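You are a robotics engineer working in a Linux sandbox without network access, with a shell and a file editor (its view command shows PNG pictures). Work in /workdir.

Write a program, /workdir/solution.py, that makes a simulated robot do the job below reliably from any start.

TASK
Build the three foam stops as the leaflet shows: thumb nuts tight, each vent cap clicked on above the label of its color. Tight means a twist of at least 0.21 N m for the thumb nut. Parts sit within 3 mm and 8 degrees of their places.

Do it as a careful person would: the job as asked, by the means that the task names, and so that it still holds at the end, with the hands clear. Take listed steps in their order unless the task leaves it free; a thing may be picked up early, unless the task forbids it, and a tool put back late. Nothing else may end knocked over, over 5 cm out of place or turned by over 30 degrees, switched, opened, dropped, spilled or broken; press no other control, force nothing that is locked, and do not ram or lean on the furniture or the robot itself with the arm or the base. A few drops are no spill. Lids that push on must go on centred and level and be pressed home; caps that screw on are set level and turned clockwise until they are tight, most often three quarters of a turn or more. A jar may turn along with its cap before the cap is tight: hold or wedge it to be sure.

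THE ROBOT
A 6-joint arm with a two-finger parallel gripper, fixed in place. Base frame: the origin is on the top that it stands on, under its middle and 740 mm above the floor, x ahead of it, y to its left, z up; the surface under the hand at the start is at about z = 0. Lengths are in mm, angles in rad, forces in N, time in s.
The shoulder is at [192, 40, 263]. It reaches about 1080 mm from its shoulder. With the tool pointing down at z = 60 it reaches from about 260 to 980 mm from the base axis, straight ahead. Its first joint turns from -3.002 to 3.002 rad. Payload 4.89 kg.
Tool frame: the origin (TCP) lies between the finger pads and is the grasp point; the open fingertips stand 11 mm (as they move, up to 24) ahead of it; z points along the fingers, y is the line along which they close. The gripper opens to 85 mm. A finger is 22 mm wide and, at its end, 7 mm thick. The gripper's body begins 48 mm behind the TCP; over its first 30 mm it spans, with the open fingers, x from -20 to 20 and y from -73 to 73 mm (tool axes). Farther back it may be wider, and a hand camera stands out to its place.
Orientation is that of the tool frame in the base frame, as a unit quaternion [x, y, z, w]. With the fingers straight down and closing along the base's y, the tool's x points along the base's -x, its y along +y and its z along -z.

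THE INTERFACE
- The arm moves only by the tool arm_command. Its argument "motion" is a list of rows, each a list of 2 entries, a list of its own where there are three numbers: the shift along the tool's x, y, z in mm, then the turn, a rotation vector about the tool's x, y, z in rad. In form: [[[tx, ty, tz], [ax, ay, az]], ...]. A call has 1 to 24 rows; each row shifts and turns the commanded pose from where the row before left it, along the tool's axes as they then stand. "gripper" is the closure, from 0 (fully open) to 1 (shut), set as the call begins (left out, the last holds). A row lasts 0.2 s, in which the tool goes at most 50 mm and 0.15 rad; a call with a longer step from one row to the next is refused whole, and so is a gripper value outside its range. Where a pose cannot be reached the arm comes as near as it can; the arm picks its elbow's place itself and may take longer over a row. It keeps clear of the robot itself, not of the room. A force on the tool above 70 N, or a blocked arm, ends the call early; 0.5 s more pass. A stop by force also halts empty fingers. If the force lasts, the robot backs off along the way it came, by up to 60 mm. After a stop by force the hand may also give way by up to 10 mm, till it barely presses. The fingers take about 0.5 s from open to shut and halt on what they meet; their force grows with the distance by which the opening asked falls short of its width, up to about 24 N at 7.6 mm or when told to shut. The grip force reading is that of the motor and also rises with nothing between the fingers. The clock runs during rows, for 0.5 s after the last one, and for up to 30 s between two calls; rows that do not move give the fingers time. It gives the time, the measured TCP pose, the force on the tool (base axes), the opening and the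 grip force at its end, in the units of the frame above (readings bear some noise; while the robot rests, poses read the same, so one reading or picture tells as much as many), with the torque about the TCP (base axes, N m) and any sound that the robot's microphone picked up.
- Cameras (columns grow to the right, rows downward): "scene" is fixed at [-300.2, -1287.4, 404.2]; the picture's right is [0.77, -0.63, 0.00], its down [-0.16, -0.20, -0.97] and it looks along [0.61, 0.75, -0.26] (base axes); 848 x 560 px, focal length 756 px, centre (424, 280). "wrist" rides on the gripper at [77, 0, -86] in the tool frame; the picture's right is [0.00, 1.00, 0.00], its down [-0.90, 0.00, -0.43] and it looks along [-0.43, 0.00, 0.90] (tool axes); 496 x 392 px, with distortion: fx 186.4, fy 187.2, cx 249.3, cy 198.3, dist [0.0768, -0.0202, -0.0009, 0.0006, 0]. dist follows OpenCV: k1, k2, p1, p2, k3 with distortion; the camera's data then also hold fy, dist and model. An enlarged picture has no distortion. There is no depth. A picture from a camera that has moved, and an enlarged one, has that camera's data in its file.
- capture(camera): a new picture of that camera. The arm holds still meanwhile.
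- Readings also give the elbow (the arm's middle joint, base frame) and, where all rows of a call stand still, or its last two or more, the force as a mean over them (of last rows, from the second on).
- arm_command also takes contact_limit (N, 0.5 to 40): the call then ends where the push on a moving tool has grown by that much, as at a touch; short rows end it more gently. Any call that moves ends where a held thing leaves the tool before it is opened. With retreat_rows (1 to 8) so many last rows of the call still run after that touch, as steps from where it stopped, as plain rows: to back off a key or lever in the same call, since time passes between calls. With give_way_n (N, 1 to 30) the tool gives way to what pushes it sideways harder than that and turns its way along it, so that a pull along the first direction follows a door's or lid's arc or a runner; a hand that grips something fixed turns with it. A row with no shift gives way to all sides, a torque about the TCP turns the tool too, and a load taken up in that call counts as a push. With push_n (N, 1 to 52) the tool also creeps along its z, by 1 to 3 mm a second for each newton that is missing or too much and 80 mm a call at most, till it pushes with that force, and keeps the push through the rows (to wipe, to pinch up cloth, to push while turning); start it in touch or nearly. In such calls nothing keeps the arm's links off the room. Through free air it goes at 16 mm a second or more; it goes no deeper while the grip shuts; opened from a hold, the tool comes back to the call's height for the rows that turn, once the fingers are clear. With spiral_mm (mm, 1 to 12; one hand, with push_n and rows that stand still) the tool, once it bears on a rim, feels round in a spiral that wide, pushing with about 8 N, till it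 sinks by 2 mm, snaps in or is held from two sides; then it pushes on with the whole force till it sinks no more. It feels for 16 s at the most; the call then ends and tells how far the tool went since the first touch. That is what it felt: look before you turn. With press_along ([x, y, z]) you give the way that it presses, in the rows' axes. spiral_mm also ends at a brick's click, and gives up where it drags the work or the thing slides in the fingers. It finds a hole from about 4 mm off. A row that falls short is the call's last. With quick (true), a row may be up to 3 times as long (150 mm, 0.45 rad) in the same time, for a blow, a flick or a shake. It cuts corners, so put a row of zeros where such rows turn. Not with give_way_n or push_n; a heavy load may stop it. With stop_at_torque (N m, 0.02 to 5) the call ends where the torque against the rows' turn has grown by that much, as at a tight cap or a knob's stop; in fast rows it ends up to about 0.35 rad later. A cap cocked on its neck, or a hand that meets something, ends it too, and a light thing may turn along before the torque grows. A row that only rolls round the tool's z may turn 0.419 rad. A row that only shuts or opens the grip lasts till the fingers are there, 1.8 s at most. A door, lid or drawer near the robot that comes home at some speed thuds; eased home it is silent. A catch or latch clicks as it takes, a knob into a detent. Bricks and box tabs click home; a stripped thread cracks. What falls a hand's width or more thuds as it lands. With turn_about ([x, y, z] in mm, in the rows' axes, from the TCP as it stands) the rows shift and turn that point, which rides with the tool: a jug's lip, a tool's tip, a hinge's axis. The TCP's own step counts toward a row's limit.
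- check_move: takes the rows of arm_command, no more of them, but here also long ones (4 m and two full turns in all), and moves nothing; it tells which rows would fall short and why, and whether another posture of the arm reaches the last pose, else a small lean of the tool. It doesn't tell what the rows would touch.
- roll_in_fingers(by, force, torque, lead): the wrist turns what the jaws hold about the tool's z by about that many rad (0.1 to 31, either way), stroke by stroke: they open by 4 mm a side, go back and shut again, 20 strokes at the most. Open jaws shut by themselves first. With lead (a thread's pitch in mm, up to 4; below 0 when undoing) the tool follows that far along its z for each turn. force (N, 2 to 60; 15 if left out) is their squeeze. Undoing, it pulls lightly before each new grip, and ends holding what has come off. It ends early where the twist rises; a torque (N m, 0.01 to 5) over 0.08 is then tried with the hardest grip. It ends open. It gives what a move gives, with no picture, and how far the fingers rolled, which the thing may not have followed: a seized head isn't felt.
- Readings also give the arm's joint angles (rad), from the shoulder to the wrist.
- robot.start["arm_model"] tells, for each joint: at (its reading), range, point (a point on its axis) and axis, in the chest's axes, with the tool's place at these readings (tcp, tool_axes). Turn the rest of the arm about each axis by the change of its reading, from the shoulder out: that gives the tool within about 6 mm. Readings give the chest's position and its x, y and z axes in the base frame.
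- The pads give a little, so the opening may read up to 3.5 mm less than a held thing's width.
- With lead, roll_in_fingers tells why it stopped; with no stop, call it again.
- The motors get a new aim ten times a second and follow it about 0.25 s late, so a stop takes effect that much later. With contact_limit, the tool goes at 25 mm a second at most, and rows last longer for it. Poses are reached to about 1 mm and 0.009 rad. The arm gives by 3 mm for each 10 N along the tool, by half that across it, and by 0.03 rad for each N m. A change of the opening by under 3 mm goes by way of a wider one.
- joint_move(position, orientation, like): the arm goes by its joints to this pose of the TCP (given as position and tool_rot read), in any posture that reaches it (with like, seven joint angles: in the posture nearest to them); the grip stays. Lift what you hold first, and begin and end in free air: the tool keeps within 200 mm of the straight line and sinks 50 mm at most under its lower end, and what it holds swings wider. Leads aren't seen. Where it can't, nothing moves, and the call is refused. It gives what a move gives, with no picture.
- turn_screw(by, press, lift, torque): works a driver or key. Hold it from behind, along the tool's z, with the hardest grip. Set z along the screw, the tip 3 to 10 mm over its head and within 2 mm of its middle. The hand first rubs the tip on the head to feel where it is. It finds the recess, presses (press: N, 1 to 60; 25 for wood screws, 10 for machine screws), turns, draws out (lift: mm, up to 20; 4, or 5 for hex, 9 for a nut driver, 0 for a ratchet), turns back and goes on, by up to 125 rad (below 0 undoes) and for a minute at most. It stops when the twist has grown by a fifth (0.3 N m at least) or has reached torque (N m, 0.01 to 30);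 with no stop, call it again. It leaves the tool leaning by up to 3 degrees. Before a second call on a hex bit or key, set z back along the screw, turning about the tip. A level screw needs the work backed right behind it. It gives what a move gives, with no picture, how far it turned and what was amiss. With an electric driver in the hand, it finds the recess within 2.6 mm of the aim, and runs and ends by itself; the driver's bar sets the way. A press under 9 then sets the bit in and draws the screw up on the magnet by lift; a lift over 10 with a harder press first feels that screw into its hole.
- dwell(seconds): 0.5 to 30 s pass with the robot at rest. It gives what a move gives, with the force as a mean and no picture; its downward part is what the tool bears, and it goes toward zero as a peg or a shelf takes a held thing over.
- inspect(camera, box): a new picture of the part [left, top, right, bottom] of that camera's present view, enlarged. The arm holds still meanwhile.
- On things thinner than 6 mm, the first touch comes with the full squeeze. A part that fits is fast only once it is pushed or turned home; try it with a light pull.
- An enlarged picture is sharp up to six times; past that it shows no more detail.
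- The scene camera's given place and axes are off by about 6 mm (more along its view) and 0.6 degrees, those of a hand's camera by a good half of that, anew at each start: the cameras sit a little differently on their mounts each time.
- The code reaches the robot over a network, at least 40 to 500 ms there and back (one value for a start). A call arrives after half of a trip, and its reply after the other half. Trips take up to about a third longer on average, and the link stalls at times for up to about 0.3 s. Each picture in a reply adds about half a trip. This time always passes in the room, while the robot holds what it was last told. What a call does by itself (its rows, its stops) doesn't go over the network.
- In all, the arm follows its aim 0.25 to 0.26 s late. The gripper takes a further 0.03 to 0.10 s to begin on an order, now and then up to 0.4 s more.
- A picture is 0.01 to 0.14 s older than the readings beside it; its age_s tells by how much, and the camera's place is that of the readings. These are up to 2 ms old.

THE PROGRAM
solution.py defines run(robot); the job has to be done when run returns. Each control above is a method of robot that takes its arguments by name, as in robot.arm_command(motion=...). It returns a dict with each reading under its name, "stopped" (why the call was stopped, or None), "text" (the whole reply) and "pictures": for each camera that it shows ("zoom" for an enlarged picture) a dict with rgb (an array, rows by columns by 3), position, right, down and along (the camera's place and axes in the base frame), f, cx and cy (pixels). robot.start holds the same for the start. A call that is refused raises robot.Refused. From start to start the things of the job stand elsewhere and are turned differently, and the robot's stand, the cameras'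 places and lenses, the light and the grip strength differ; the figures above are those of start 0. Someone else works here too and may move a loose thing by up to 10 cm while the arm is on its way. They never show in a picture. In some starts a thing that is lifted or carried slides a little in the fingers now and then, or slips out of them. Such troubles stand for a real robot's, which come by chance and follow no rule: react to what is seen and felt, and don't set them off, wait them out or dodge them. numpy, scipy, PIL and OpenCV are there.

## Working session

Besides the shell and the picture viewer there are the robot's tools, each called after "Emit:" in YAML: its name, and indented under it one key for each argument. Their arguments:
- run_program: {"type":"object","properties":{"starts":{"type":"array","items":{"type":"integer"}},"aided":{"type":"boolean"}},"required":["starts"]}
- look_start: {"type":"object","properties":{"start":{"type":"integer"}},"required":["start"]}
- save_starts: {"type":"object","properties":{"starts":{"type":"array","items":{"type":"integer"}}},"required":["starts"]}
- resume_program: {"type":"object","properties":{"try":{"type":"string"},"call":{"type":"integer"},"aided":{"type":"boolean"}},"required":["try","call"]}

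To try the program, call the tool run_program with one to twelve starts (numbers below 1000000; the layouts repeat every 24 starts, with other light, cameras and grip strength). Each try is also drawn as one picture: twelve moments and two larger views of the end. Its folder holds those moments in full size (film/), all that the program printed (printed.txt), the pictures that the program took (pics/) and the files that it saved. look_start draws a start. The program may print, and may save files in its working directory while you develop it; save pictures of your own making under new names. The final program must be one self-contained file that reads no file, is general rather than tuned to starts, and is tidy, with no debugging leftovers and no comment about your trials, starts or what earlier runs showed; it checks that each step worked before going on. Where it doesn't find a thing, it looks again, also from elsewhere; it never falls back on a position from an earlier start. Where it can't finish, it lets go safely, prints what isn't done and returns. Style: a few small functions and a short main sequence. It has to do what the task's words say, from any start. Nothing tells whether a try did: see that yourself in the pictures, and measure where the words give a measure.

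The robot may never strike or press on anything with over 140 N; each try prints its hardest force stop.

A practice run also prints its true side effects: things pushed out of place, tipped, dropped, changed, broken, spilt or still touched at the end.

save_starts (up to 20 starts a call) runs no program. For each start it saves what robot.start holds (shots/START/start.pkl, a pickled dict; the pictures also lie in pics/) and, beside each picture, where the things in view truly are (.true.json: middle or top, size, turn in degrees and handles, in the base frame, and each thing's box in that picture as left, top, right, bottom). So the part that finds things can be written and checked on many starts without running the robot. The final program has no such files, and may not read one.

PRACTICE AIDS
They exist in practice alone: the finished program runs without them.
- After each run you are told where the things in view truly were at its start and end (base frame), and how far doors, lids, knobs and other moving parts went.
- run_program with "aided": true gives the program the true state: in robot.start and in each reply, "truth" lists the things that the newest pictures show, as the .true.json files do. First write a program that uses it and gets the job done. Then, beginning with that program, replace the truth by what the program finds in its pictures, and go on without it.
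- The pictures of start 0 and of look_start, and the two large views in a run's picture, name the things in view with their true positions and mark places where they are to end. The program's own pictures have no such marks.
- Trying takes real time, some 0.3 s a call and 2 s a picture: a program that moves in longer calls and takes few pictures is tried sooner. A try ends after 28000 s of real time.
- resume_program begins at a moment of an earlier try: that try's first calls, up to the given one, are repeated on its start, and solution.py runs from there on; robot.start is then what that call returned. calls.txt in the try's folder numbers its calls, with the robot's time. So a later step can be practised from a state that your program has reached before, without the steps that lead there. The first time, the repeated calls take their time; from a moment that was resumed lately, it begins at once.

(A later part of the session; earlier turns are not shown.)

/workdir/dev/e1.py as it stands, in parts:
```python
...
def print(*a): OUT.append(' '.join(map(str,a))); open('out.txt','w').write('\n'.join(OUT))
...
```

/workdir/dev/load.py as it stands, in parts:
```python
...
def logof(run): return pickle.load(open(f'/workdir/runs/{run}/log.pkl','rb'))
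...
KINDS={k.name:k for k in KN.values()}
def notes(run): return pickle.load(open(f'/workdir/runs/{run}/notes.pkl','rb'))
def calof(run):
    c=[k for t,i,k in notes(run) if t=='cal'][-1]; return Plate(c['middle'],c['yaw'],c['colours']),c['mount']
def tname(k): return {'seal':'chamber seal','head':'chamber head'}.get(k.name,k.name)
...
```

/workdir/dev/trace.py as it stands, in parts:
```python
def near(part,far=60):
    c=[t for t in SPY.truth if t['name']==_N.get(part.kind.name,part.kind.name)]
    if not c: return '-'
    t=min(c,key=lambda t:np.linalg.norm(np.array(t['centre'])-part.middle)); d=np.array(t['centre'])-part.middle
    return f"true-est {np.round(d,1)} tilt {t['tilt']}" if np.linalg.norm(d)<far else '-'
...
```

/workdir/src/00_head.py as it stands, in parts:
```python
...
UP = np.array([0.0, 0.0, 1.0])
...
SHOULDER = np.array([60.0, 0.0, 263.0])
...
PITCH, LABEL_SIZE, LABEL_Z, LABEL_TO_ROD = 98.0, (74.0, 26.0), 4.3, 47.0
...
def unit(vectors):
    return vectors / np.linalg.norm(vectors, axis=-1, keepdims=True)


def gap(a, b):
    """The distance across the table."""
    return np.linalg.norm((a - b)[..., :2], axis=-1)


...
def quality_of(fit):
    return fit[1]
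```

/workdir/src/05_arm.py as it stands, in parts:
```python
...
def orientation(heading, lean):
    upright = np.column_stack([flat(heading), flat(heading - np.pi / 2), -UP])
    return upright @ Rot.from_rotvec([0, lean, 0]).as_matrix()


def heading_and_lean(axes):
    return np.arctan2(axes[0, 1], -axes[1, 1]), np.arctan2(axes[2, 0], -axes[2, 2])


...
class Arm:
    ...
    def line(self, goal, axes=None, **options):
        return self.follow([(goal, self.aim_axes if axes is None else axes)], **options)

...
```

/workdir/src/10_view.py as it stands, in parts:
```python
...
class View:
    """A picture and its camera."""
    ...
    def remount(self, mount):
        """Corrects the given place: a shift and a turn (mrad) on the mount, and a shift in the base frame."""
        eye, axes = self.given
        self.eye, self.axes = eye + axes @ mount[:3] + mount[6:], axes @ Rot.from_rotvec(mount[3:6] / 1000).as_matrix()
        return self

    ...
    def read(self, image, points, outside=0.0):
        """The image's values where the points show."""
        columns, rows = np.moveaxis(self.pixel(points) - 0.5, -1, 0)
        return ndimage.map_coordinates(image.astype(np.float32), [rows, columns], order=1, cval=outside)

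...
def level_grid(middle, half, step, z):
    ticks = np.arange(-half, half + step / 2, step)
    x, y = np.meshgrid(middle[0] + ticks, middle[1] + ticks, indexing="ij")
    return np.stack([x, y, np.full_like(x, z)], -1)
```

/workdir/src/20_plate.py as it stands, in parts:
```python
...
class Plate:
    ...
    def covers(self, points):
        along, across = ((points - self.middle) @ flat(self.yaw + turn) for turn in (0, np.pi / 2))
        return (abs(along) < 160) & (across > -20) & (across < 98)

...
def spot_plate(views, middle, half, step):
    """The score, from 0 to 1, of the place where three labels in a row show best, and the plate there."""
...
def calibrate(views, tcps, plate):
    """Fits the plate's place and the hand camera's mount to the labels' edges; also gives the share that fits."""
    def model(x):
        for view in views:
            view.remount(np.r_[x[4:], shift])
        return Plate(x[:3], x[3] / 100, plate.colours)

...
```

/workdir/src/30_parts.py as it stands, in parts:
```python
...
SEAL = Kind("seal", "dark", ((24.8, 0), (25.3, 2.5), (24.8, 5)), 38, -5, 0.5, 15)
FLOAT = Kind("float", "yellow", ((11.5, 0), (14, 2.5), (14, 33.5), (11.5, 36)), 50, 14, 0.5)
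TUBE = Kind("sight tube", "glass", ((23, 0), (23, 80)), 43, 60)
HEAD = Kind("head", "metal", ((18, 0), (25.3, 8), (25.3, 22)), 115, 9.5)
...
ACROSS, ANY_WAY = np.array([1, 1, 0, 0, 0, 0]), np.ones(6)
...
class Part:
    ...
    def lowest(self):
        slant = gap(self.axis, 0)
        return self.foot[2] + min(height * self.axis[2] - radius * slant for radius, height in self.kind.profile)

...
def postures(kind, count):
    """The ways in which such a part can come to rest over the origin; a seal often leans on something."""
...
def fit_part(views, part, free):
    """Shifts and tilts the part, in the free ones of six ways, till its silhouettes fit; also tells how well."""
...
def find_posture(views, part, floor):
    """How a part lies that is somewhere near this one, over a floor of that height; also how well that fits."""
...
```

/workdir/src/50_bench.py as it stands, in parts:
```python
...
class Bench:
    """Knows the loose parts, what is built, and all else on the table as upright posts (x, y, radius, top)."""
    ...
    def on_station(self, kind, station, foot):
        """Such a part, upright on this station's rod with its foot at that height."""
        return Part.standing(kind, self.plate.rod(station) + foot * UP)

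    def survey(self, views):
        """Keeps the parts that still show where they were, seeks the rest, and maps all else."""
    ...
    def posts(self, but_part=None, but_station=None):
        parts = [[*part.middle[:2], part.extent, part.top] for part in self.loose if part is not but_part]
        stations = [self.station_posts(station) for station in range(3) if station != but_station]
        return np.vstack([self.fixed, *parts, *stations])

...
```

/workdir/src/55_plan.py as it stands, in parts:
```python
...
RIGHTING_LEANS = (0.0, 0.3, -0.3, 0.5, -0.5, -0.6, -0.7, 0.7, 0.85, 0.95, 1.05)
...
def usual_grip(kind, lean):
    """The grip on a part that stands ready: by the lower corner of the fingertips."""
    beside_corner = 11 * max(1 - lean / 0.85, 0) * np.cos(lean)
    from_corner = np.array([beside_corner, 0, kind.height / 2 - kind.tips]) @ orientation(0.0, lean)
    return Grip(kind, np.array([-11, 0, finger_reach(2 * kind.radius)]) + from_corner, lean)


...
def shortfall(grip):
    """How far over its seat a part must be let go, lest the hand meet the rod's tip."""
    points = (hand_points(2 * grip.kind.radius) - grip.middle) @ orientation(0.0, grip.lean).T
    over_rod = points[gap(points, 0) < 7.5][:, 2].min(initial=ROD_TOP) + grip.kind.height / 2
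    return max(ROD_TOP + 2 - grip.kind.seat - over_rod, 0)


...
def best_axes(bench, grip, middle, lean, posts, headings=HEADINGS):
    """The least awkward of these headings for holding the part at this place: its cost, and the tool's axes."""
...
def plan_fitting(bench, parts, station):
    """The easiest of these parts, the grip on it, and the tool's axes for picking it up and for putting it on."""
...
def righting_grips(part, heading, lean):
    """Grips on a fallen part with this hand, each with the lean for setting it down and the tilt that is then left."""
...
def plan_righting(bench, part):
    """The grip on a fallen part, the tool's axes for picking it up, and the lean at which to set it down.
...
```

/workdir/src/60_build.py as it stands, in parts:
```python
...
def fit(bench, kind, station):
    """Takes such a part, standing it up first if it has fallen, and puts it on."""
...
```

Emit:
run_program:
  starts: [12,13,14,15,16,17]
  aided: false

```text
start 12: the program ran to its end; ended at 1064 s after 559 calls; force stops 0; side effects: none; picture: runs/020_start12/film.png
truly, at the start (base frame, mm): chamber seal middle [791.0, -230.0, 18.0], turned -57.0 degrees; float middle [593.0, -44.0, 18.0], turned -177.0 degrees; sight tube middle [617.0, -111.0, 40.0], turned 145.0 degrees; chamber head middle [424.0, -325.0, 11.0], turned 134.0 degrees; chamber seal middle [829.0, -288.0, 18.0], turned -57.0 degrees; float middle [397.0, -70.0, 18.0], turned 159.0 degrees; sight tube middle [542.0, 53.0, 40.0], turned -21.0 degrees; chamber head middle [774.0, -514.0, 11.0], turned 145.0 degrees; chamber seal middle [867.0, -347.0, 18.0], turned -57.0 degrees; float middle [410.0, 19.0, 18.0], turned 147.0 degrees; sight tube middle [392.0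, 194.0, 40.0], turned -53.0 degrees; chamber head middle [1010.0, -197.0, 11.0], turned 30.0 degrees; thumb nut middle [391.0, -189.0, 7.0], turned 176.0 degrees; orange vent cap middle [510.0, -288.0, 10.0], turned -107.0 degrees; thumb nut middle [735.0, -187.0, 7.0], turned 18.0 degrees; green vent cap middle [699.0, -147.0, 10.0], turned -171.0 degrees
truly, at the end (base frame, mm): chamber seal middle [500.0, -140.0, 40.0], turned 11.0 degrees; float middle [639.0, -277.0, 68.0], turned 103.0 degrees; sight tube middle [639.0, -277.0, 83.0], turned 130.0 degrees; chamber head middle [500.0, -139.0, 126.0], turned 157.0 degrees; chamber seal middle [569.0, -208.0, 40.0], turned 55.0 degrees; float middle [569.0, -208.0, 68.0], turned -102.0 degrees; sight tube middle [570.0, -208.0, 83.0], turned -50.0 degrees; chamber head middle [570.0, -209.0, 126.0], turned 153.0 degrees; chamber seal middle [638.0, -277.0, 40.0], turned -178.0 degrees; float middle [501.0, -139.0, 68.0], turned -166.0 degrees; sight tube middle [500.0, -140.0, 83.0], turned -97.0 degrees; chamber head middle [639.0, -278.0, 126.0], turned 142.0 degrees; thumb nut middle [500.0, -139.0, 143.0], turned 159.0 degrees; orange vent cap middle [500.0, -139.0, 166.0], turned -159.0 degrees; thumb nut middle [569.0, -208.0, 143.0], turned -22.0 degrees; green vent cap middle [569.0, -208.0, 166.0], turned 173.0 degrees
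The three foam stops are built.

start 13: the program ran to its end; ended at 1763 s after 833 calls; force stops 0; side effects: none; picture: runs/020_start13/film.png
truly, at the start (base frame, mm): chamber seal middle [870.0, 413.0, 18.0], turned -10.0 degrees; float middle [464.0, 316.0, 18.0], turned 100.0 degrees; sight tube middle [501.0, 381.0, 40.0], turned -19.0 degrees; chamber head middle [630.0, 373.0, 11.0], turned -43.0 degrees; chamber seal middle [939.0, 401.0, 18.0], turned -10.0 degrees; float middle [331.0, 361.0, 18.0], turned 176.0 degrees; sight tube middle [395.0, 348.0, 40.0], turned -83.0 degrees; chamber head middle [866.0, 308.0, 11.0], turned 82.0 degrees; chamber seal middle [1008.0, 389.0, 18.0], turned -10.0 degrees; float middle [181.0, 514.0, 18.0], turned -42.0 degrees; sight tube middle [246.0, 127.0, 40.0], turned 87.0 degrees; chamber head middle [866.0, 581.0, 11.0], turned 10.0 degrees; thumb nut middle [755.0, 86.0, 7.0], turned -156.0 degrees; orange vent cap middle [401.0, 170.0, 10.0], turned -171.0 degrees; thumb nut middle [617.0, 112.0, 7.0], turned -8.0 degrees; green vent cap middle [572.0, 288.0, 10.0], turned -16.0 degrees
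truly, at the end (base frame, mm): chamber seal middle [502.0, 206.0, 40.0], turned -100.0 degrees; float middle [699.0, 205.0, 68.0], turned 76.0 degrees; sight tube middle [699.0, 205.0, 83.0], turned -41.0 degrees; chamber head middle [502.0, 205.0, 126.0], turned -58.0 degrees; chamber seal middle [600.0, 205.0, 40.0], turned -107.0 degrees; float middle [599.0, 205.0, 68.0], turned 124.0 degrees; sight tube middle [503.0, 205.0, 83.0], turned -106.0 degrees; chamber head middle [600.0, 204.0, 126.0], turned 75.0 degrees; chamber seal middle [698.0, 205.0, 40.0], turned 140.0 degrees; float middle [503.0, 205.0, 68.0], turned -37.0 degrees; sight tube middle [599.0, 205.0, 83.0], turned 94.0 degrees; chamber head middle [698.0, 206.0, 126.0], turned -62.0 degrees; thumb nut middle [698.0, 205.0, 143.0], turned -172.0 degrees; orange vent cap middle [502.0, 205.0, 166.0], turned -171.0 degrees; thumb nut middle [502.0, 205.0, 143.0], turned -127.0 degrees; green vent cap middle [600.0, 205.0, 166.0], turned -75.0 degrees
head, foam stop 3: the fingers met something beside it
head, foam stop 3: none was found
head, foam stop 3: none was found
head, foam stop 3: none was found
head, foam stop 3: none was found
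The three foam stops are built.

start 14: the program ran to its end; ended at 1159 s after 591 calls; force stops 0; side effects: none; picture: runs/020_start14/film.png
truly, at the start (base frame, mm): chamber seal middle [773.0, -186.0, 18.0], turned -49.0 degrees; float middle [593.0, -143.0, 18.0], turned -158.0 degrees; sight tube middle [521.0, 7.0, 40.0], turned -76.0 degrees; chamber head middle [462.0, -354.0, 11.0], turned -62.0 degrees; chamber seal middle [819.0, -239.0, 18.0], turned -49.0 degrees; float middle [505.0, -74.0, 18.0], turned 175.0 degrees; sight tube middle [377.0, 198.0, 40.0], turned 88.0 degrees; chamber head middle [694.0, -358.0, 11.0], turned 42.0 degrees; chamber seal middle [865.0, -291.0, 18.0], turned -49.0 degrees; float middle [398.0, -286.0, 18.0], turned -66.0 degrees; sight tube middle [279.0, -37.0, 40.0], turned -42.0 degrees; chamber head middle [778.0, -328.0, 11.0], turned -73.0 degrees; thumb nut middle [514.0, -461.0, 7.0], turned 153.0 degrees; orange vent cap middle [449.0, 94.0, 10.0], turned 123.0 degrees; thumb nut middle [800.0, -471.0, 7.0], turned -117.0 degrees; green vent cap middle [250.0, -143.0, 10.0], turned -177.0 degrees
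truly, at the end (base frame, mm): chamber seal middle [429.0, -140.0, 40.0], turned 50.0 degrees; float middle [568.0, -278.0, 68.0], turned -173.0 degrees; sight tube middle [567.0, -278.0, 83.0], turned -106.0 degrees; chamber head middle [429.0, -139.0, 126.0], turned -48.0 degrees; chamber seal middle [499.0, -209.0, 40.0], turned 41.0 degrees; float middle [429.0, -140.0, 68.0], turned -132.0 degrees; sight tube middle [429.0, -140.0, 83.0], turned 42.0 degrees; chamber head middle [499.0, -209.0, 126.0], turned 33.0 degrees; chamber seal middle [568.0, -278.0, 40.0], turned 10.0 degrees; float middle [498.0, -209.0, 68.0], turned 32.0 degrees; sight tube middle [499.0, -209.0, 83.0], turned -41.0 degrees; chamber head middle [568.0, -279.0, 126.0], turned -80.0 degrees; thumb nut middle [429.0, -139.0, 143.0], turned 141.0 degrees; orange vent cap middle [429.0, -139.0, 166.0], turned 92.0 degrees; thumb nut middle [568.0, -278.0, 143.0], turned -148.0 degrees; green vent cap middle [499.0, -209.0, 166.0], turned -148.0 degrees
float, foam stop 2: the fingers missed it
The three foam stops are built.

start 15: the program ran to its end; ended at 1297 s after 613 calls; force stops 0; side effects: none; picture: runs/020_start15/film.png
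truly, at the start (base frame, mm): chamber seal middle [848.0, -257.0, 18.0], turned -44.0 degrees; float middle [405.0, -299.0, 18.0], turned 96.0 degrees; sight tube middle [604.0, -78.0, 40.0], turned -157.0 degrees; chamber head middle [692.0, -595.0, 11.0], turned -38.0 degrees; chamber seal middle [898.0, -306.0, 18.0], turned -44.0 degrees; float middle [653.0, -217.0, 18.0], turned 1.0 degrees; sight tube middle [297.0, -117.0, 40.0], turned 39.0 degrees; chamber head middle [1058.0, -327.0, 11.0], turned -134.0 degrees; chamber seal middle [949.0, -355.0, 18.0], turned -44.0 degrees; float middle [569.0, -166.0, 18.0], turned -161.0 degrees; sight tube middle [677.0, -127.0, 40.0], turned 85.0 degrees; chamber head middle [849.0, -432.0, 11.0], turned -47.0 degrees; thumb nut middle [472.0, -324.0, 7.0], turned -84.0 degrees; orange vent cap middle [504.0, -376.0, 10.0], turned -24.0 degrees; thumb nut middle [782.0, -230.0, 7.0], turned 127.0 degrees; green vent cap middle [376.0, -169.0, 10.0], turned 156.0 degrees
truly, at the end (base frame, mm): chamber seal middle [500.0, -210.0, 40.0], turned 69.0 degrees; float middle [500.0, -209.0, 68.0], turned 178.0 degrees; sight tube middle [570.0, -279.0, 83.0], turned -180.0 degrees; chamber head middle [570.0, -279.0, 126.0], turned -30.0 degrees; chamber seal middle [638.0, -348.0, 40.0], turned 24.0 degrees; float middle [639.0, -349.0, 68.0], turned -13.0 degrees; sight tube middle [500.0, -210.0, 83.0], turned 55.0 degrees; chamber head middle [638.0, -348.0, 126.0], turned -150.0 degrees; chamber seal middle [569.0, -278.0, 40.0], turned -127.0 degrees; float middle [570.0, -278.0, 68.0], turned 168.0 degrees; sight tube middle [638.0, -348.0, 83.0], turned 63.0 degrees; chamber head middle [500.0, -210.0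, 126.0], turned 43.0 degrees; thumb nut middle [500.0, -210.0, 143.0], turned 177.0 degrees; orange vent cap middle [500.0, -210.0, 166.0], turned -18.0 degrees; thumb nut middle [569.0, -279.0, 143.0], turned 86.0 degrees; green vent cap middle [569.0, -279.0, 166.0], turned 162.0 degrees
The three foam stops are built.

start 16: the program ran to its end; ended at 1402 s after 647 calls; force stops 0; side effects: none; picture: runs/020_start16/film.png
truly, at the start (base frame, mm): chamber seal middle [766.0, -205.0, 18.0], turned -20.0 degrees; float middle [567.0, -8.0, 18.0], turned 75.0 degrees; sight tube middle [360.0, 239.0, 40.0], turned -74.0 degrees; chamber head middle [353.0, -250.0, 11.0], turned 37.0 degrees; chamber seal middle [832.0, -229.0, 18.0], turned -20.0 degrees; float middle [257.0, 83.0, 18.0], turned -89.0 degrees; sight tube middle [257.0, -110.0, 40.0], turned -111.0 degrees; chamber head middle [571.0, -338.0, 11.0], turned -8.0 degrees; chamber seal middle [898.0, -253.0, 18.0], turned -20.0 degrees; float middle [513.0, 220.0, 18.0], turned 56.0 degrees; sight tube middle [427.0, 119.0, 40.0], turned 42.0 degrees; chamber head middle [687.0, -250.0, 11.0], turned -134.0 degrees; thumb nut middle [617.0, -119.0, 7.0], turned -167.0 degrees; orange vent cap middle [404.0, 36.0, 10.0], turned 154.0 degrees; thumb nut middle [533.0, 95.0, 7.0], turned -59.0 degrees; green vent cap middle [679.0, -93.0, 10.0], turned 84.0 degrees
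truly, at the end (base frame, mm): chamber seal middle [430.0, -68.0, 40.0], turned 33.0 degrees; float middle [567.0, -207.0, 68.0], turned 53.0 degrees; sight tube middle [430.0, -68.0, 83.0], turned -119.0 degrees; chamber head middle [429.0, -68.0, 126.0], turned 68.0 degrees; chamber seal middle [499.0, -138.0, 40.0], turned 70.0 degrees; float middle [429.0, -69.0, 68.0], turned -51.0 degrees; sight tube middle [567.0, -207.0, 83.0], turned -82.0 degrees; chamber head middle [499.0, -137.0, 126.0], turned 0.0 degrees; chamber seal middle [568.0, -207.0, 40.0], turned 100.0 degrees; float middle [499.0, -138.0, 68.0], turned -49.0 degrees; sight tube middle [499.0, -137.0, 83.0], turned 4.0 degrees; chamber head middle [568.0, -207.0, 126.0], turned -127.0 degrees; thumb nut middle [499.0, -138.0, 143.0], turned 60.0 degrees; orange vent cap middle [429.0, -68.0, 166.0], turned 146.0 degrees; thumb nut middle [429.0, -68.0, 143.0], turned -114.0 degrees; green vent cap middle [499.0, -138.0, 166.0], turned 69.0 degrees
thumb nut, foam stop 2: the fingers missed it
The three foam stops are built.

start 17: the program ran to its end; ended at 1452 s after 754 calls; force stops 0; side effects: none; picture: runs/020_start17/film.png
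truly, at the start (base frame, mm): chamber seal middle [805.0, -245.0, 18.0], turned -20.0 degrees; float middle [632.0, -87.0, 18.0], turned 51.0 degrees; sight tube middle [520.0, 102.0, 40.0], turned -22.0 degrees; chamber head middle [547.0, -24.0, 11.0], turned -114.0 degrees; chamber seal middle [871.0, -269.0, 18.0], turned -20.0 degrees; float middle [251.0, -38.0, 18.0], turned 122.0 degrees; sight tube middle [405.0, 177.0, 40.0], turned 146.0 degrees; chamber head middle [684.0, -39.0, 11.0], turned -11.0 degrees; chamber seal middle [937.0, -292.0, 18.0], turned -20.0 degrees; float middle [281.0, -109.0, 18.0], turned -21.0 degrees; sight tube middle [357.0, 276.0, 40.0], turned 70.0 degrees; chamber head middle [987.0, -136.0, 11.0], turned 43.0 degrees; thumb nut middle [394.0, -277.0, 7.0], turned -90.0 degrees; orange vent cap middle [340.0, -226.0, 10.0], turned 87.0 degrees; thumb nut middle [397.0, -189.0, 7.0], turned 93.0 degrees; green vent cap middle [509.0, -295.0, 10.0], turned 100.0 degrees
truly, at the end (base frame, mm): chamber seal middle [430.0, -68.0, 40.0], turned 64.0 degrees; float middle [499.0, -137.0, 68.0], turned 96.0 degrees; sight tube middle [567.0, -207.0, 83.0], turned -49.0 degrees; chamber head middle [430.0, -69.0, 126.0], turned -122.0 degrees; chamber seal middle [499.0, -138.0, 40.0], turned 167.0 degrees; float middle [429.0, -69.0, 68.0], turned -162.0 degrees; sight tube middle [499.0, -138.0, 83.0], turned 101.0 degrees; chamber head middle [499.0, -138.0, 126.0], turned -49.0 degrees; chamber seal middle [567.0, -207.0, 40.0], turned 109.0 degrees; float middle [568.0, -207.0, 68.0], turned -125.0 degrees; sight tube middle [430.0, -69.0, 83.0], turned 17.0 degrees; chamber head middle [567.0, -207.0, 126.0],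 turned 71.0 degrees; thumb nut middle [499.0, -138.0, 143.0], turned -95.0 degrees; orange vent cap middle [429.0, -68.0, 166.0], turned 119.0 degrees; thumb nut middle [429.0, -68.0, 143.0], turned 17.0 degrees; green vent cap middle [499.0, -138.0, 166.0], turned 55.0 degrees
float, foam stop 2: stopped in row 17: the held thing left the tool
sight tube, foam stop 3: it did not go all the way on
head, foam stop 3: stopped in row 8: the held thing left the tool
The three foam stops are built.
```

View /workdir/runs/020_start13/film.png

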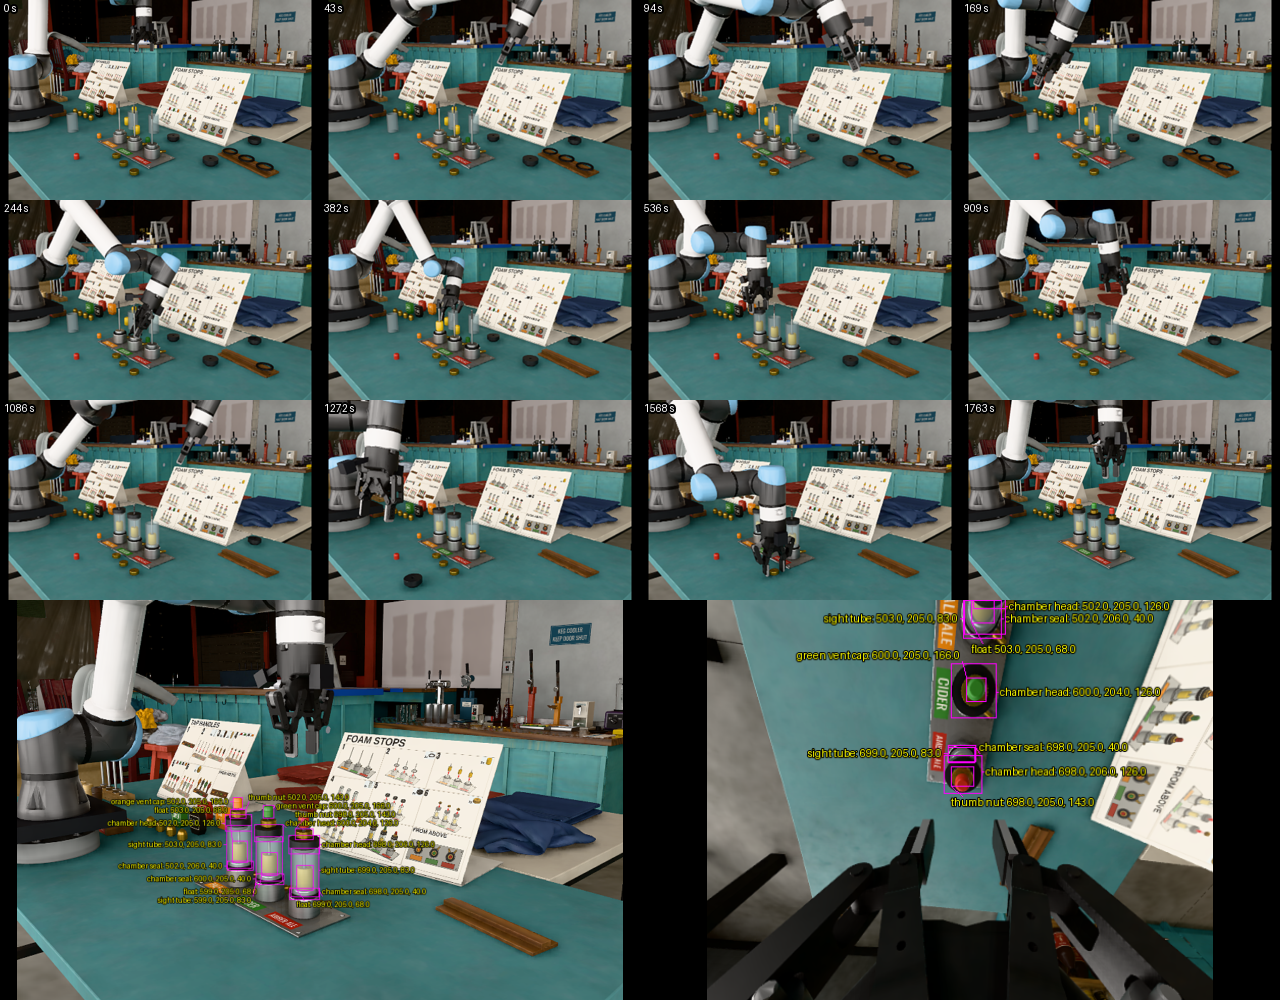

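```bash
cd /workdir; ls runs/020_start13; ls runs/020_start13/pics | wc -l; ls runs/020_start13/pics | sed -n 1,8p; sed -n 1,6p runs/020_start13/calls.txt | cut -c1-220; grep -n -i -e touch -e stop runs/020_start13/calls.txt | cut -c1-160 | sed -n 1,5p; cat runs/020_start13/pics/$(ls runs/020_start13/pics | grep json | sed -n 5p) | head -c 700
```

```text
calls.txt
film
film.png
pics
printed.txt
solution.py
310
000_scene.json
000_scene.png
000_wrist.json
000_wrist.png
004_wrist.json
004_wrist.png
007_wrist.json
007_wrist.png
1 7.0 s arm_command
2 7.8 s arm_command
3 8.0 s capture
4 13.8 s arm_command
5 14.0 s capture
6 14.2 s inspect
{"position": [600.8, 36.9, 378.7], "right": [0.9995, 0.0313, -0.0003], "down": [0.0313, -0.9995, -0.0015], "along": [-0.0003, 0.0016, -1.0], "f": 613.1, "cx": 242.5, "cy": 385.1, "age_s": 0.015}
```

```bash
cd /workdir && cat > dev/u.py <<'E'
import sys; sys.path.insert(0,'dev')
from load import *
from PIL import Image
def pics(run):
    out=[]
    for f in sorted(glob.glob(f'runs/{run}/pics/*.json')):
        n,cam=f.split('/')[-1][:-5].split('_',1); d=json.load(open(f)); d['file']=f[:-5]+'.png'; out.append((int(n),cam,d))
    return out
def view(d,mount=None):
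    v=View({**d,'rgb':np.array(Image.open(d['file']).convert('RGB'))}); v.file=d['file']
    return v if mount is None else v.remount(mount)
def groups(run):
    """runs of wide pictures (tours)"""
    P=pics(run); G=[[]]; last=0
    for n,cam,d in P:
        if cam=='wrist':
            if n-last>8: G.append([])
            G[-1].append((n,d)); last=n
    return P,G
def recal(run):
    P,G=groups(run); W=[view(d) for n,d in G[0]][2:]; end=G[0][-1][0]+1
    s,plate=spot_plate([view(P[1][2]),view(P[0][2])],SHOULDER,1000,7); s,plate=spot_plate([view(G[0][1][1])],plate.middle,260,2)
    C=[view(d) for n,cam,d in P if cam=='zoom' and n<=end]
    tcps=[v.given[0]-v.given[1]@np.zeros(3) for v in C]
    plate,mount,share=calibrate(C,tcps,plate)
    return plate,mount,[v.remount(mount) for v in W],P,G
def sheet(vs,cols=4,f='dev/m1.png',size=(496,392)):
    ims=[cv2.resize(v if isinstance(v,np.ndarray) else v.rgb,size) for v in vs]; ims+=[ims[0]*0]*(-len(ims)%cols)
    cv2.imwrite(f,np.vstack([np.hstack(ims[i:i+cols]) for i in range(0,len(ims),cols)])[...,::-1])
E
python - <<'E'
import sys; sys.path.insert(0,'dev')
from u import *
P,G=groups('020_start13')
print([(g[0][0],g[-1][0],len(g)) for g in G]); print([n for n,c,d in P if c=='zoom'])
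E
ls runs/020_start13/pics | sed -n 5,16p | tr '\n' ' '; awk '$1>285 && $1<345' runs/020_start13/calls.txt | tr '\n' ';' | sed 's/ s / /g; s/arm_command/a/g'
```

```text
[(0, 93, 26), (328, 353, 12), (367, 394, 12), (408, 434, 12), (448, 475, 12), (489, 514, 12)]
[8, 11, 15, 20, 28, 32, 35, 39, 45, 49, 52, 56, 60, 65, 75, 79, 85, 88, 94, 99, 117, 120, 124, 126, 146, 149, 152, 158, 177, 180, 183, 187, 205, 220, 236, 255, 273, 292, 308, 318, 357, 360, 362, 398, 401, 403, 437, 440, 443, 479, 482, 484, 518, 521, 523, 547, 550, 553, 567, 570, 574, 577, 590, 675, 756, 846, 860, 877]
004_wrist.json 004_wrist.png 007_wrist.json 007_wrist.png 008_zoom.json 008_zoom.png 010_wrist.json 010_wrist.png 011_zoom.json 011_zoom.png 014_wrist.json 014_wrist.png 286 578.2 a;287 578.3 capture;288 581.1 a;289 581.2 capture;290 586.8 a;291 586.9 capture;292 592.5 a;293 596.8 a;294 596.9 capture;295 600.1 a;296 600.2 capture;297 605.8 a;298 607.6 a;299 607.8 capture;300 610.9 a;301 611.1 capture;302 615.4 a;303 615.6 capture;304 619.7 a;305 619.9 capture;306 623.2 a;307 623.3 capture;308 625.9 a;309 626.0 capture;310 629.8 a;311 629.9 capture;312 665.6 a;313 668.0 a;314 668.1 inspect;315 674.4 a;316 675.5 a;317 675.6 inspect;318 681.2 a;319 681.3 inspect;320 682.9 a;321 683.8 a;322 689.3 a;323 693.2 a;324 693.3 capture;325 696.1 a;326 696.2 capture;327 701.8 a;328 702.0 capture;329 707.6 a;330 711.4 a;331 711.5 capture;332 714.9 a;333 715.0 capture;334 720.7 a;335 726.1 a;336 729.2 a;337 729.3 capture;338 732.3 a;339 732.4 capture;340 737.0 a;341 737.1 capture;342 741.1 a;343 741.3 capture;344 744.6 a;
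```

```bash
cd /workdir && python - <<'E'
import sys; sys.path.insert(0,'dev')
from u import *
P,G=groups('020_start13')
Z={n:d for n,c,d in P if c=='zoom'}
sheet([view(Z[n]) for n in (318,357,360,362,398,401,403,518,521,523,547,550)],4,size=(372,294))
for n in (318,357,360,362,398,401,403,518,521,523,547,550): print(n,Z[n]['position'],Z[n]['along'])
E
```

```text
318 [864.6, 578.0, 343.4] [-0.01, 0.2491, -0.9684]
357 [647.3, 563.2, 303.3] [0.0596, -0.2374, -0.9696]
360 [675.0, 442.1, 304.5] [0.1933, 0.1444, -0.9704]
362 [866.7, 422.5, 306.2] [-0.2018, 0.1293, -0.9709]
398 [646.2, 562.2, 302.8] [0.0588, -0.2299, -0.9714]
401 [674.2, 442.0, 305.7] [0.1925, 0.1417, -0.9711]
403 [867.0, 424.2, 304.3] [-0.2082, 0.131, -0.9693]
518 [642.8, 561.6, 303.3] [0.0581, -0.2371, -0.9698]
521 [675.7, 441.8, 304.4] [0.1946, 0.1436, -0.9703]
523 [866.0, 424.0, 304.2] [-0.2058, 0.1324, -0.9696]
547 [728.4, 111.9, 302.7] [-0.1034, -0.2227, -0.9694]
550 [503.0, -25.3, 303.7] [0.2385, -0.018, -0.971]
```

View /workdir/dev/m1.png

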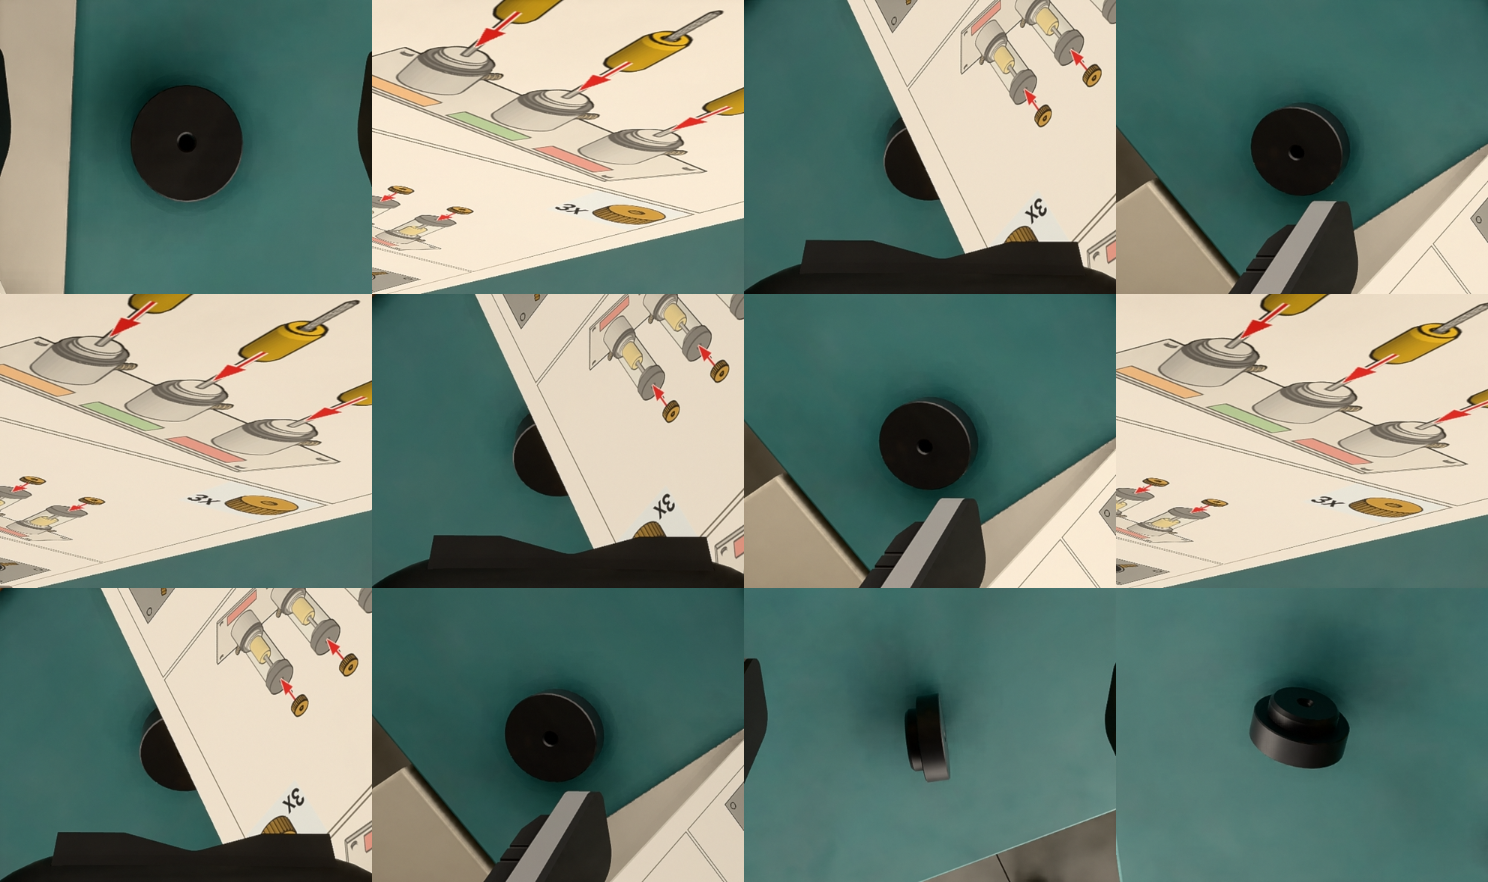

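```bash
cd /workdir && cat > /tmp/t1.py <<'E'
import sys; sys.path.insert(0,'dev')
from u import *
class A: pass
plate,mount,W,P,G=recal('020_start13'); print(plate,mount)
e=A(); e.arm=A(); b=Bench(e,plate,W)
pickle.dump((plate,mount,b.fixed,[(p.kind.name,p.middle) for p in b.loose]),open('/tmp/b13.pkl','wb'))
heads=[p for p in b.loose if p.kind==HEAD]; print([p.middle for p in heads])
h=max(heads,key=lambda p:p.middle[1])
Z={n:d for n,c,d in P if c=='zoom'}
for n in (318,362,403,523):
    r=fit_part([view(Z[n],mount)],h,ACROSS); print(n,r[0].middle,r[1])
f=b.fixed; near=f[gap(f[:,:3],h.middle)<130]
for y in range(460,660,16): print(y,' '.join('%3d'%max(near[(abs(near[:,0]-x)<8)&(abs(near[:,1]-y)<8)][:,3],default=0) for x in range(740,900,16)))
for k in (SEAL,FLOAT,TUBE): b.built=[x+[k] for x in b.built]
b.loose=[p for p in b.loose if p.kind not in (SEAL,FLOAT,TUBE,HEAD)]+[h]
r=plan_fitting(b,[h],2); l=heading_and_lean(r[2]); print(np.degrees(l),best_axes(b,r[1],h.middle,l[1],b.posts(but_part=h))[0],h.middle-r[2]@r[1].middle)
E
time python /tmp/t1.py; awk '$1>268 && $1<287' runs/020_start13/calls.txt | tr '\n' ';'
```

```text
Plate(middle=array([598.8, 157.6,   3.8]), yaw=np.float64(-0.0002700194571609596), colours=('orange', 'green', 'red')) [-1.9  3.  -5.3  4.9  0.4 -6.1  0.   0.   0. ]
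[array([629.5, 372.9,  10.5]), array([865.2, 308.4,  10.5]), array([865.4, 580.9,  10.5])]
318 [864.3 581.4  10.5] 0.9604835580615777
362 [865.2 580.7  10.5] 0.9257670549990845
403 [865.3 580.6  10.5] 0.9266527132577823
523 [865.3 580.6  10.5] 0.926577548491463
460   0   0   0   0   0   0   0   0   0   0
476   0   0   0  55  62   0   0   0   0   0
492   0   0  82  82  89   0   0   0   0   0
508   0 109 109 109 116   0   0   0   0   0
524   0 137 137 137 143   0   0   0   0   0
540 164 164 164 164 171   0   0   0   0   0
556 191 191 191 191 198   0   0   0   0   0
572 218 218 218 218 225   0   0   0   0   0
588 245 245 245 245 252   0   0   0   0   0
604 270 270 270 270 270   0   0   0   0   0
620 270 270 270 270 270   0   0   0   0   0
636   0 270 270 270 270   0   0   0   0   0
652   0   0   0   0   0   0   0   0   0   0
[90.  40.1] 57.662069048865504 [865.4 574.6  31.8]
269 542.2 s arm_command;270 543.8 s arm_command;271 545.4 s arm_command;272 548.4 s arm_command;273 549.3 s arm_command;274 552.5 s arm_command;275 554.0 s arm_command;276 555.0 s arm_command;277 563.0 s arm_command;278 563.1 s inspect;279 564.1 s arm_command;280 567.3 s arm_command;281 568.5 s arm_command;282 569.9 s arm_command;283 571.0 s arm_command;284 572.0 s arm_command;285 573.1 s arm_command;286 578.2 s arm_command;
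real	0m53.954s
user	0m51.984s
sys	0m3.070s
```

```bash
cd /workdir && cat > /tmp/t2.py <<'E'
import sys; sys.path.insert(0,'dev')
from u import *
class A: pass
plate,mount,fixed,loose=pickle.load(open('/tmp/b13.pkl','rb'))
b=Bench.__new__(Bench); b.plate=plate; b.fixed=fixed; b.failed_axes=[]; b.built=[[SEAL,FLOAT,TUBE,HEAD]]*2+[[SEAL,FLOAT,TUBE]]
b.loose=[Part(KINDS[k],m,UP,True) for k,m in loose if k=='thumb nut' or 'cap' in k]
h=Part(HEAD,np.array([865.4,580.9,10.5]),UP,True)
for lean in (0.6,0.7,0.8,0.9,1.0,1.1,1.2):
    g=usual_grip(HEAD,lean); c,a=best_axes(b,g,h.middle,lean,b.posts()); print('fit',lean,round(c,1),a is not None and np.degrees(heading_and_lean(a)).round(), shortfall(g), round(best_axes(b,g,b.on_station(HEAD,2,115).middle,lean,b.posts(but_station=2))[0],1))
for lean in (0.7,0.85,0.95,1.05):
    for g,down,tilt in righting_grips(h,0,lean):
        c,a=best_axes(b,g,h.middle,lean,b.posts()); print('right',lean,g.middle,round(down,2),round(tilt,2),round(c,1),a is not None and np.degrees(heading_and_lean(a)).round())
P=pics('020_start13'); Z={n:d for n,c,d in P if c=='zoom'}
for ns in ((357,360,362),(518,521,523),(362,),(360,362)):
    r=find_posture([view(Z[n],mount) for n in ns],replace(h,middle=h.middle+[1,1,0]),0); print(ns,r[0].middle,r[0].axis,r[1])
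E
time python /tmp/t2.py
```

```text
fit 0.6 63.9 [82. 34.] 0 0.0
fit 0.7 57.6 [90. 40.] 0 0.0
fit 0.8 inf False 0 0.0
fit 0.9 inf False 0 0.1
fit 1.0 inf False 0 0.1
fit 1.1 inf False 0 0.1
fit 1.2 inf False 0 0.1
right 0.7 [-1.  0. 16.] 0.7 0.0 72.0 [90. 40.]
right 0.85 [-2.  0. 16.] 0.85 0.0 inf False
right 0.85 [-2.  0. 16.] -0.72 1.57 inf False
right 0.95 [-2.  0. 16.] 0.95 0.0 inf False
right 0.95 [-2.  0. 16.] -0.62 1.57 inf False
right 1.05 [-2.   0.  16.5] 1.05 0.0 inf False
right 1.05 [-2.   0.  16.5] -0.52 1.57 inf False
(357, 360, 362) [865.1 581.4  17.5] [ 0. -0. -1.] 0.44293479973945005
(518, 521, 523) [865.3 581.6  16.8] [ 0. -0. -1.] 0.4552633339806234
(362,) [865.1 582.   16.2] [ 0. -0. -1.] 0.9810195198350952
(360, 362) [865.1 581.4  17.5] [ 0. -0. -1.] 0.6644021996091751
real	0m16.144s
user	0m10.338s
sys	0m4.045s
```

```bash
cd /workdir && cat > /tmp/t3.py <<'E'
import sys; sys.path.insert(0,'dev')
from u import *
class A: pass
plate,mount,fixed,loose=pickle.load(open('/tmp/b13.pkl','rb'))
P,G=groups('020_start13')
b=Bench.__new__(Bench); b.plate=plate; b.fixed=fixed; b.failed_axes=[orientation(np.pi/2,0.7)]; b.built=[[SEAL,FLOAT,TUBE,HEAD]]*2+[[SEAL,FLOAT,TUBE]]
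b.loose=[Part(KINDS[k],m,UP,True) for k,m in loose if k=='thumb nut' or 'cap' in k]; b.homes=[Part(KINDS[k],m,UP,True) for k,m in loose]; b.mistaken=[]; b.arm=A()
b.first_views=[view(d,mount) for n,d in G[0][2:]]
b.survey([view(d,mount) for n,d in G[5]])
h=Part(HEAD,np.array([865.3,581.6,16.8]),-UP); b.loose=[p for p in b.loose if p.kind!=HEAD]+[h]
f=b.fixed; near=f[gap(f[:,:3],h.middle)<130]
for y in range(460,660,32): print(y,' '.join('%3d'%max(near[(abs(near[:,0]-x)<4)&(abs(near[:,1]-y)<8)][:,3],default=0) for x in range(780,840,8)))
r=plan_righting(b,h); print(r[0].middle,np.degrees(heading_and_lean(r[1])),np.degrees(r[2]))
for lean in RIGHTING_LEANS:
    for g,down,tilt in righting_grips(h,0,lean):
        c,a=best_axes(b,g,h.middle,lean,b.posts(but_part=h)); print('right',lean,g.middle,round(down,2),round(tilt,2),round(c,1),a is not None and np.degrees(heading_and_lean(a)).round())
Z={n:d for n,c,d in P if c=='zoom'}
for ns in ((362,),(360,362)):
  for m in postures(HEAD,8)[:2]:
    r=fit_part([view(Z[n],mount) for n in ns],replace(m,middle=m.middle+[866,582,0]),ANY_WAY); print(ns,r[0].middle,r[0].axis*10,r[0].lowest(),r[1])
E
time python /tmp/t3.py; python - <<'E'
import cv2,numpy as np,glob
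f=sorted(glob.glob('/workdir/runs/020_start13/film/*')); print(f)
E
```

```text
460   0   0   0   0   0   0   0   0
492   0  75   0  82   0   0   0   0
524   0 130   0 137   0   0   0   0
556   0 184   0 191   0   0   0   0
588   0 239   0 245   0   0   0   0
620   0 270   0 270   0   0   0   0
652   0   0   0   0   0   0   0   0
[ 4.   0.  13.5] [-90.  -40.1] 49.892954340842415
right 0.0 [ 0.  0. 12.] 0.0 3.14 inf False
right 0.3 [-4.   0.  12.5] 0.3 3.14 inf False
right -0.3 [ 4.   0.  12.5] -0.3 3.14 inf False
right 0.5 [-4.  0. 13.] 0.5 3.14 83.7 [75. 29.]
right -0.5 [ 4.  0. 13.] 1.07 1.57 83.2 [-105.  -29.]
right -0.5 [ 4.  0. 13.] -0.5 3.14 83.2 [-105.  -29.]
right -0.6 [ 4.   0.  13.5] 0.97 1.57 61.9 [-98. -34.]
right -0.6 [ 4.   0.  13.5] -0.6 3.14 61.9 [-98. -34.]
right -0.7 [ 4.   0.  13.5] 0.87 1.57 60.5 [-90. -40.]
right -0.7 [ 4.   0.  13.5] -0.7 3.14 60.5 [-90. -40.]
right 0.7 [-4.   0.  13.5] 0.7 3.14 80.8 [90. 40.]
right 0.85 [-3.   0.  14.5] -0.72 -1.57 inf False
right 0.85 [-3.   0.  14.5] 0.85 3.14 inf False
right 0.95 [-3.   0.  14.5] -0.62 -1.57 inf False
right 0.95 [-3.   0.  14.5] 0.95 3.14 inf False
right 1.05 [-3.   0.  14.5] -0.52 -1.57 inf False
right 1.05 [-3.   0.  14.5] 1.05 3.14 inf False
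(362,) [864.9 591.1  -3.4] [-0.1  2.7  9.6] -18.8904429018668 0.7553737777325831
(362,) [865.1 582.   16.2] [  0.1  -0.2 -10. ] 4.607006516178753 0.9803654480199618
(360, 362) [865. 584.  10.] [0.2 3.6 9.3] -6.830063922425196 0.4246384033503185
(360, 362) [865.1 581.4  17.5] [  0.   -0.4 -10. ] 5.561106295208006 0.6644036088036726
['/workdir/runs/020_start13/film/00_0s.png', '/workdir/runs/020_start13/film/01_43s.png', '/workdir/runs/020_start13/film/02_94s.png', '/workdir/runs/020_start13/film/03_169s.png', '/workdir/runs/020_start13/film/04_244s.png', '/workdir/runs/020_start13/film/05_382s.png', '/workdir/runs/020_start13/film/06_536s.png', '/workdir/runs/020_start13/film/07_909s.png', '/workdir/runs/020_start13/film/08_1086s.png', '/workdir/runs/020_start13/film/09_1272s.png', '/workdir/runs/020_start13/film/10_1568s.png', '/workdir/runs/020_start13/film/11_1763s.png']
real	1m15.039s
user	1m1.108s
sys	0m9.374s
```

```bash
cd /workdir && awk '{d=$2-p; p=$2; if ($1>445 && $1<520) printf "%s:%s%.1f ", $1, substr($4,1,1), d}' runs/020_start13/calls.txt; echo; python - <<'E'
import sys; sys.path.insert(0,'dev')
from u import *
P=pics('020_start13'); Z={n:d for n,c,d in P if c=='zoom'}
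# leaflet edge: project table-level lines into the zooms
plate,mount,fixed,loose=pickle.load(open('/tmp/b13.pkl','rb'))
G=groups('020_start13')[1]
ims=[]
for g in (G[0][2:14],G[5]):
    n,d=min(g,key=lambda nd:np.linalg.norm(np.array(nd[1]['position'][:2])-[820,470])); v=view(d,mount)
    grid=level_grid([820,560],130,0.5,0); im=np.dstack([v.read(v.rgb[...,c],grid) for c in range(3)]).astype(np.uint8).transpose(1,0,2)[::-1].copy()
    for x in range(700,950,20): cv2.line(im,((x-690)*2,500),((x-690)*2,520),(255,0,0) if x==800 else (255,255,0),1)
    ims.append(im); print(n,v.eye)
sheet(ims,2,size=(521,521))
E
```

```text
446:c0.2 447:a3.2 448:c0.1 449:a5.6 450:a1.9 451:c0.1 452:a3.2 453:c0.1 454:a4.4 455:c0.1 456:a4.2 457:c0.1 458:a3.4 459:c0.1 460:a2.6 461:c0.1 462:a3.8 463:c0.1 464:a35.5 465:a2.5 466:i0.1 467:a6.3 468:a1.0 469:i0.2 470:a5.5 471:i0.2 472:a8.9 473:a1.6 474:a0.9 475:a4.0 476:a1.2 477:a1.5 478:a1.2 479:a1.4 480:a1.2 481:a1.3 482:a2.6 483:a0.9 484:a0.8 485:a0.9 486:a1.7 487:a6.4 488:a3.0 489:a1.3 490:a4.1 491:a1.0 492:a1.7 493:a4.5 494:i0.1 495:a5.5 496:a1.1 497:i0.1 498:a5.6 499:a1.0 500:i0.2 501:a7.4 502:a0.8 503:a2.7 504:a0.8 505:a0.8 506:a0.9 507:a1.7 508:a5.7 509:a1.3 510:a3.5 511:a1.0 512:a1.7 513:a4.5 514:i0.1 515:a5.5 516:a1.1 517:i0.1 518:a5.7 519:a1.1 
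27 [694.9 392.4 433.9]
502 [694.4 394.5 433.7]
```

View /workdir/dev/m1.png

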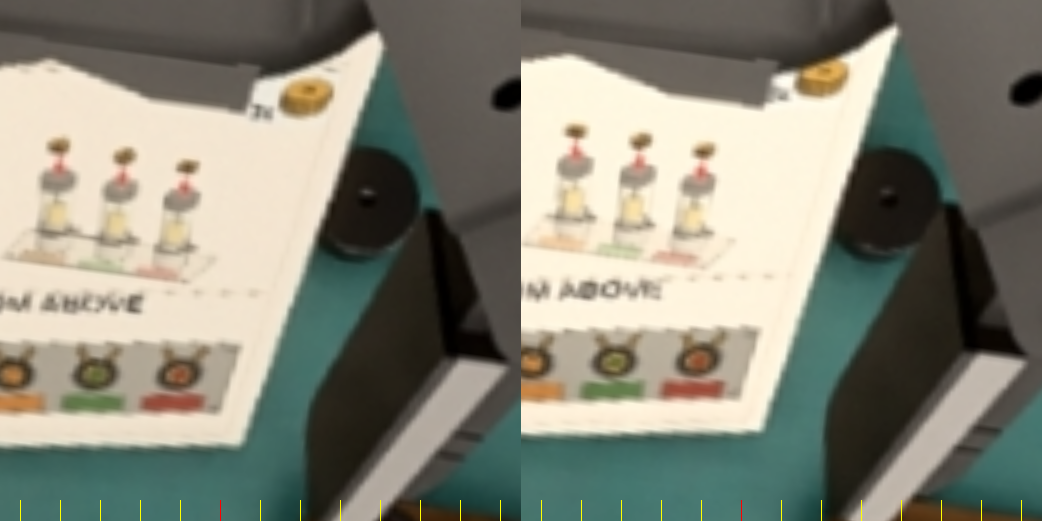

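```bash
cd /workdir && cat > dev/t_post.py <<'E'
import sys; sys.path.insert(0,'dev')
from load import *
import os
old=find_posture
exec(open('dev/newpost.py').read())
runs=sorted(r.split('/')[1] for r in glob.glob('runs/0*/notes.pkl') if r.split('/')[1]>='011')
k,m=int(sys.argv[1]),int(sys.argv[2])
for run in runs[k::m]:
    N=[(i,kw) for t,i,kw in notes(run) if t=='posture']
    if not N: continue
    L=logof(run); plate,mount=calof(run); seen=[]
    for i,kw in N:
        if 'n' not in kw or kw['kind'] not in KINDS: continue
        if sum(np.linalg.norm(kw['middle']-s)<6 for s in seen)>=2: continue
        seen.append(kw['middle'])
        V=[View(r['pictures']['zoom']).remount(mount) for n,_,r in L[:i+1] if n=='inspect'][-kw['n']:]
        p=Part(KINDS[kw['kind']],kw['middle'],kw['axis']); fl=LABEL_Z*plate.covers(p.middle)
        T=[t for n,_,r in L[max(i-12,0):i+1] for t in r.get('truth',[]) if t['name']==tname(p.kind) and np.linalg.norm(np.array(t['centre'])-p.middle)<25]
        t=T[-1] if T else None; s=f"{run} {i} {p.kind.name[-5:]:5} "+(f"tilt {t['tilt']:3}" if t else 'none    ')
        for f in (old,find_posture):
            q,qual=f(V,replace(p),fl)
            s+=f" | q {qual:.2f} tilt {np.degrees(np.arccos(np.clip(q.axis[2],-1,1))):3.0f}"+(f" err {np.linalg.norm(q.middle-t['centre']):.1f}" if t else '')
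        print(s,flush=True)
E
cat > dev/newpost.py <<'E'
def find_posture(views, part, floor):
    showing = [quality_of(fit_part([view], part, ANY_WAY)) for view in views]
    views = [view for view, quality in zip(views, showing) if quality >= 0.6 * max(showing)]
    guesses = [replace(model, middle=model.middle + [*part.middle[:2], floor]) for model in postures(part.kind, 8)]
    fits = [fit_part(views, guess, ANY_WAY) for guess in [part] + guesses]
    fits += [fit_part(views, guess, ACROSS) for guess in guesses if abs(guess.axis[2]) == 1]
    close = [fit for fit in fits if quality_of(fit) > max(map(quality_of, fits)) - 0.12]
    part, quality = max(close, key=lambda fit: quality_of(fit) - abs(fit[0].lowest() - floor) / 20)
    if part.kind.reversible and part.axis[2] < 0:
        part.axis = -part.axis
    if part.kind != SEAL and not 0.35 < abs(part.axis[2]) < 0.94:
        part.axis = unit(part.axis * ([1, 1, 0] if abs(part.axis[2]) < 0.5 else UP))
    if part.lowest() < floor + 2.5:
        part.middle = part.middle + (floor - part.lowest()) * UP
    return part, quality - 0.1 * (3 - len(views))
E
export OMP_NUM_THREADS=1 OPENBLAS_NUM_THREADS=1
(python dev/t_post.py 0 2 > /tmp/p0.txt 2>&1 &  python dev/t_post.py 1 2 > /tmp/p1.txt 2>&1; wait); cat /tmp/p0.txt /tmp/p1.txt | wc -l
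```

```text
85
```

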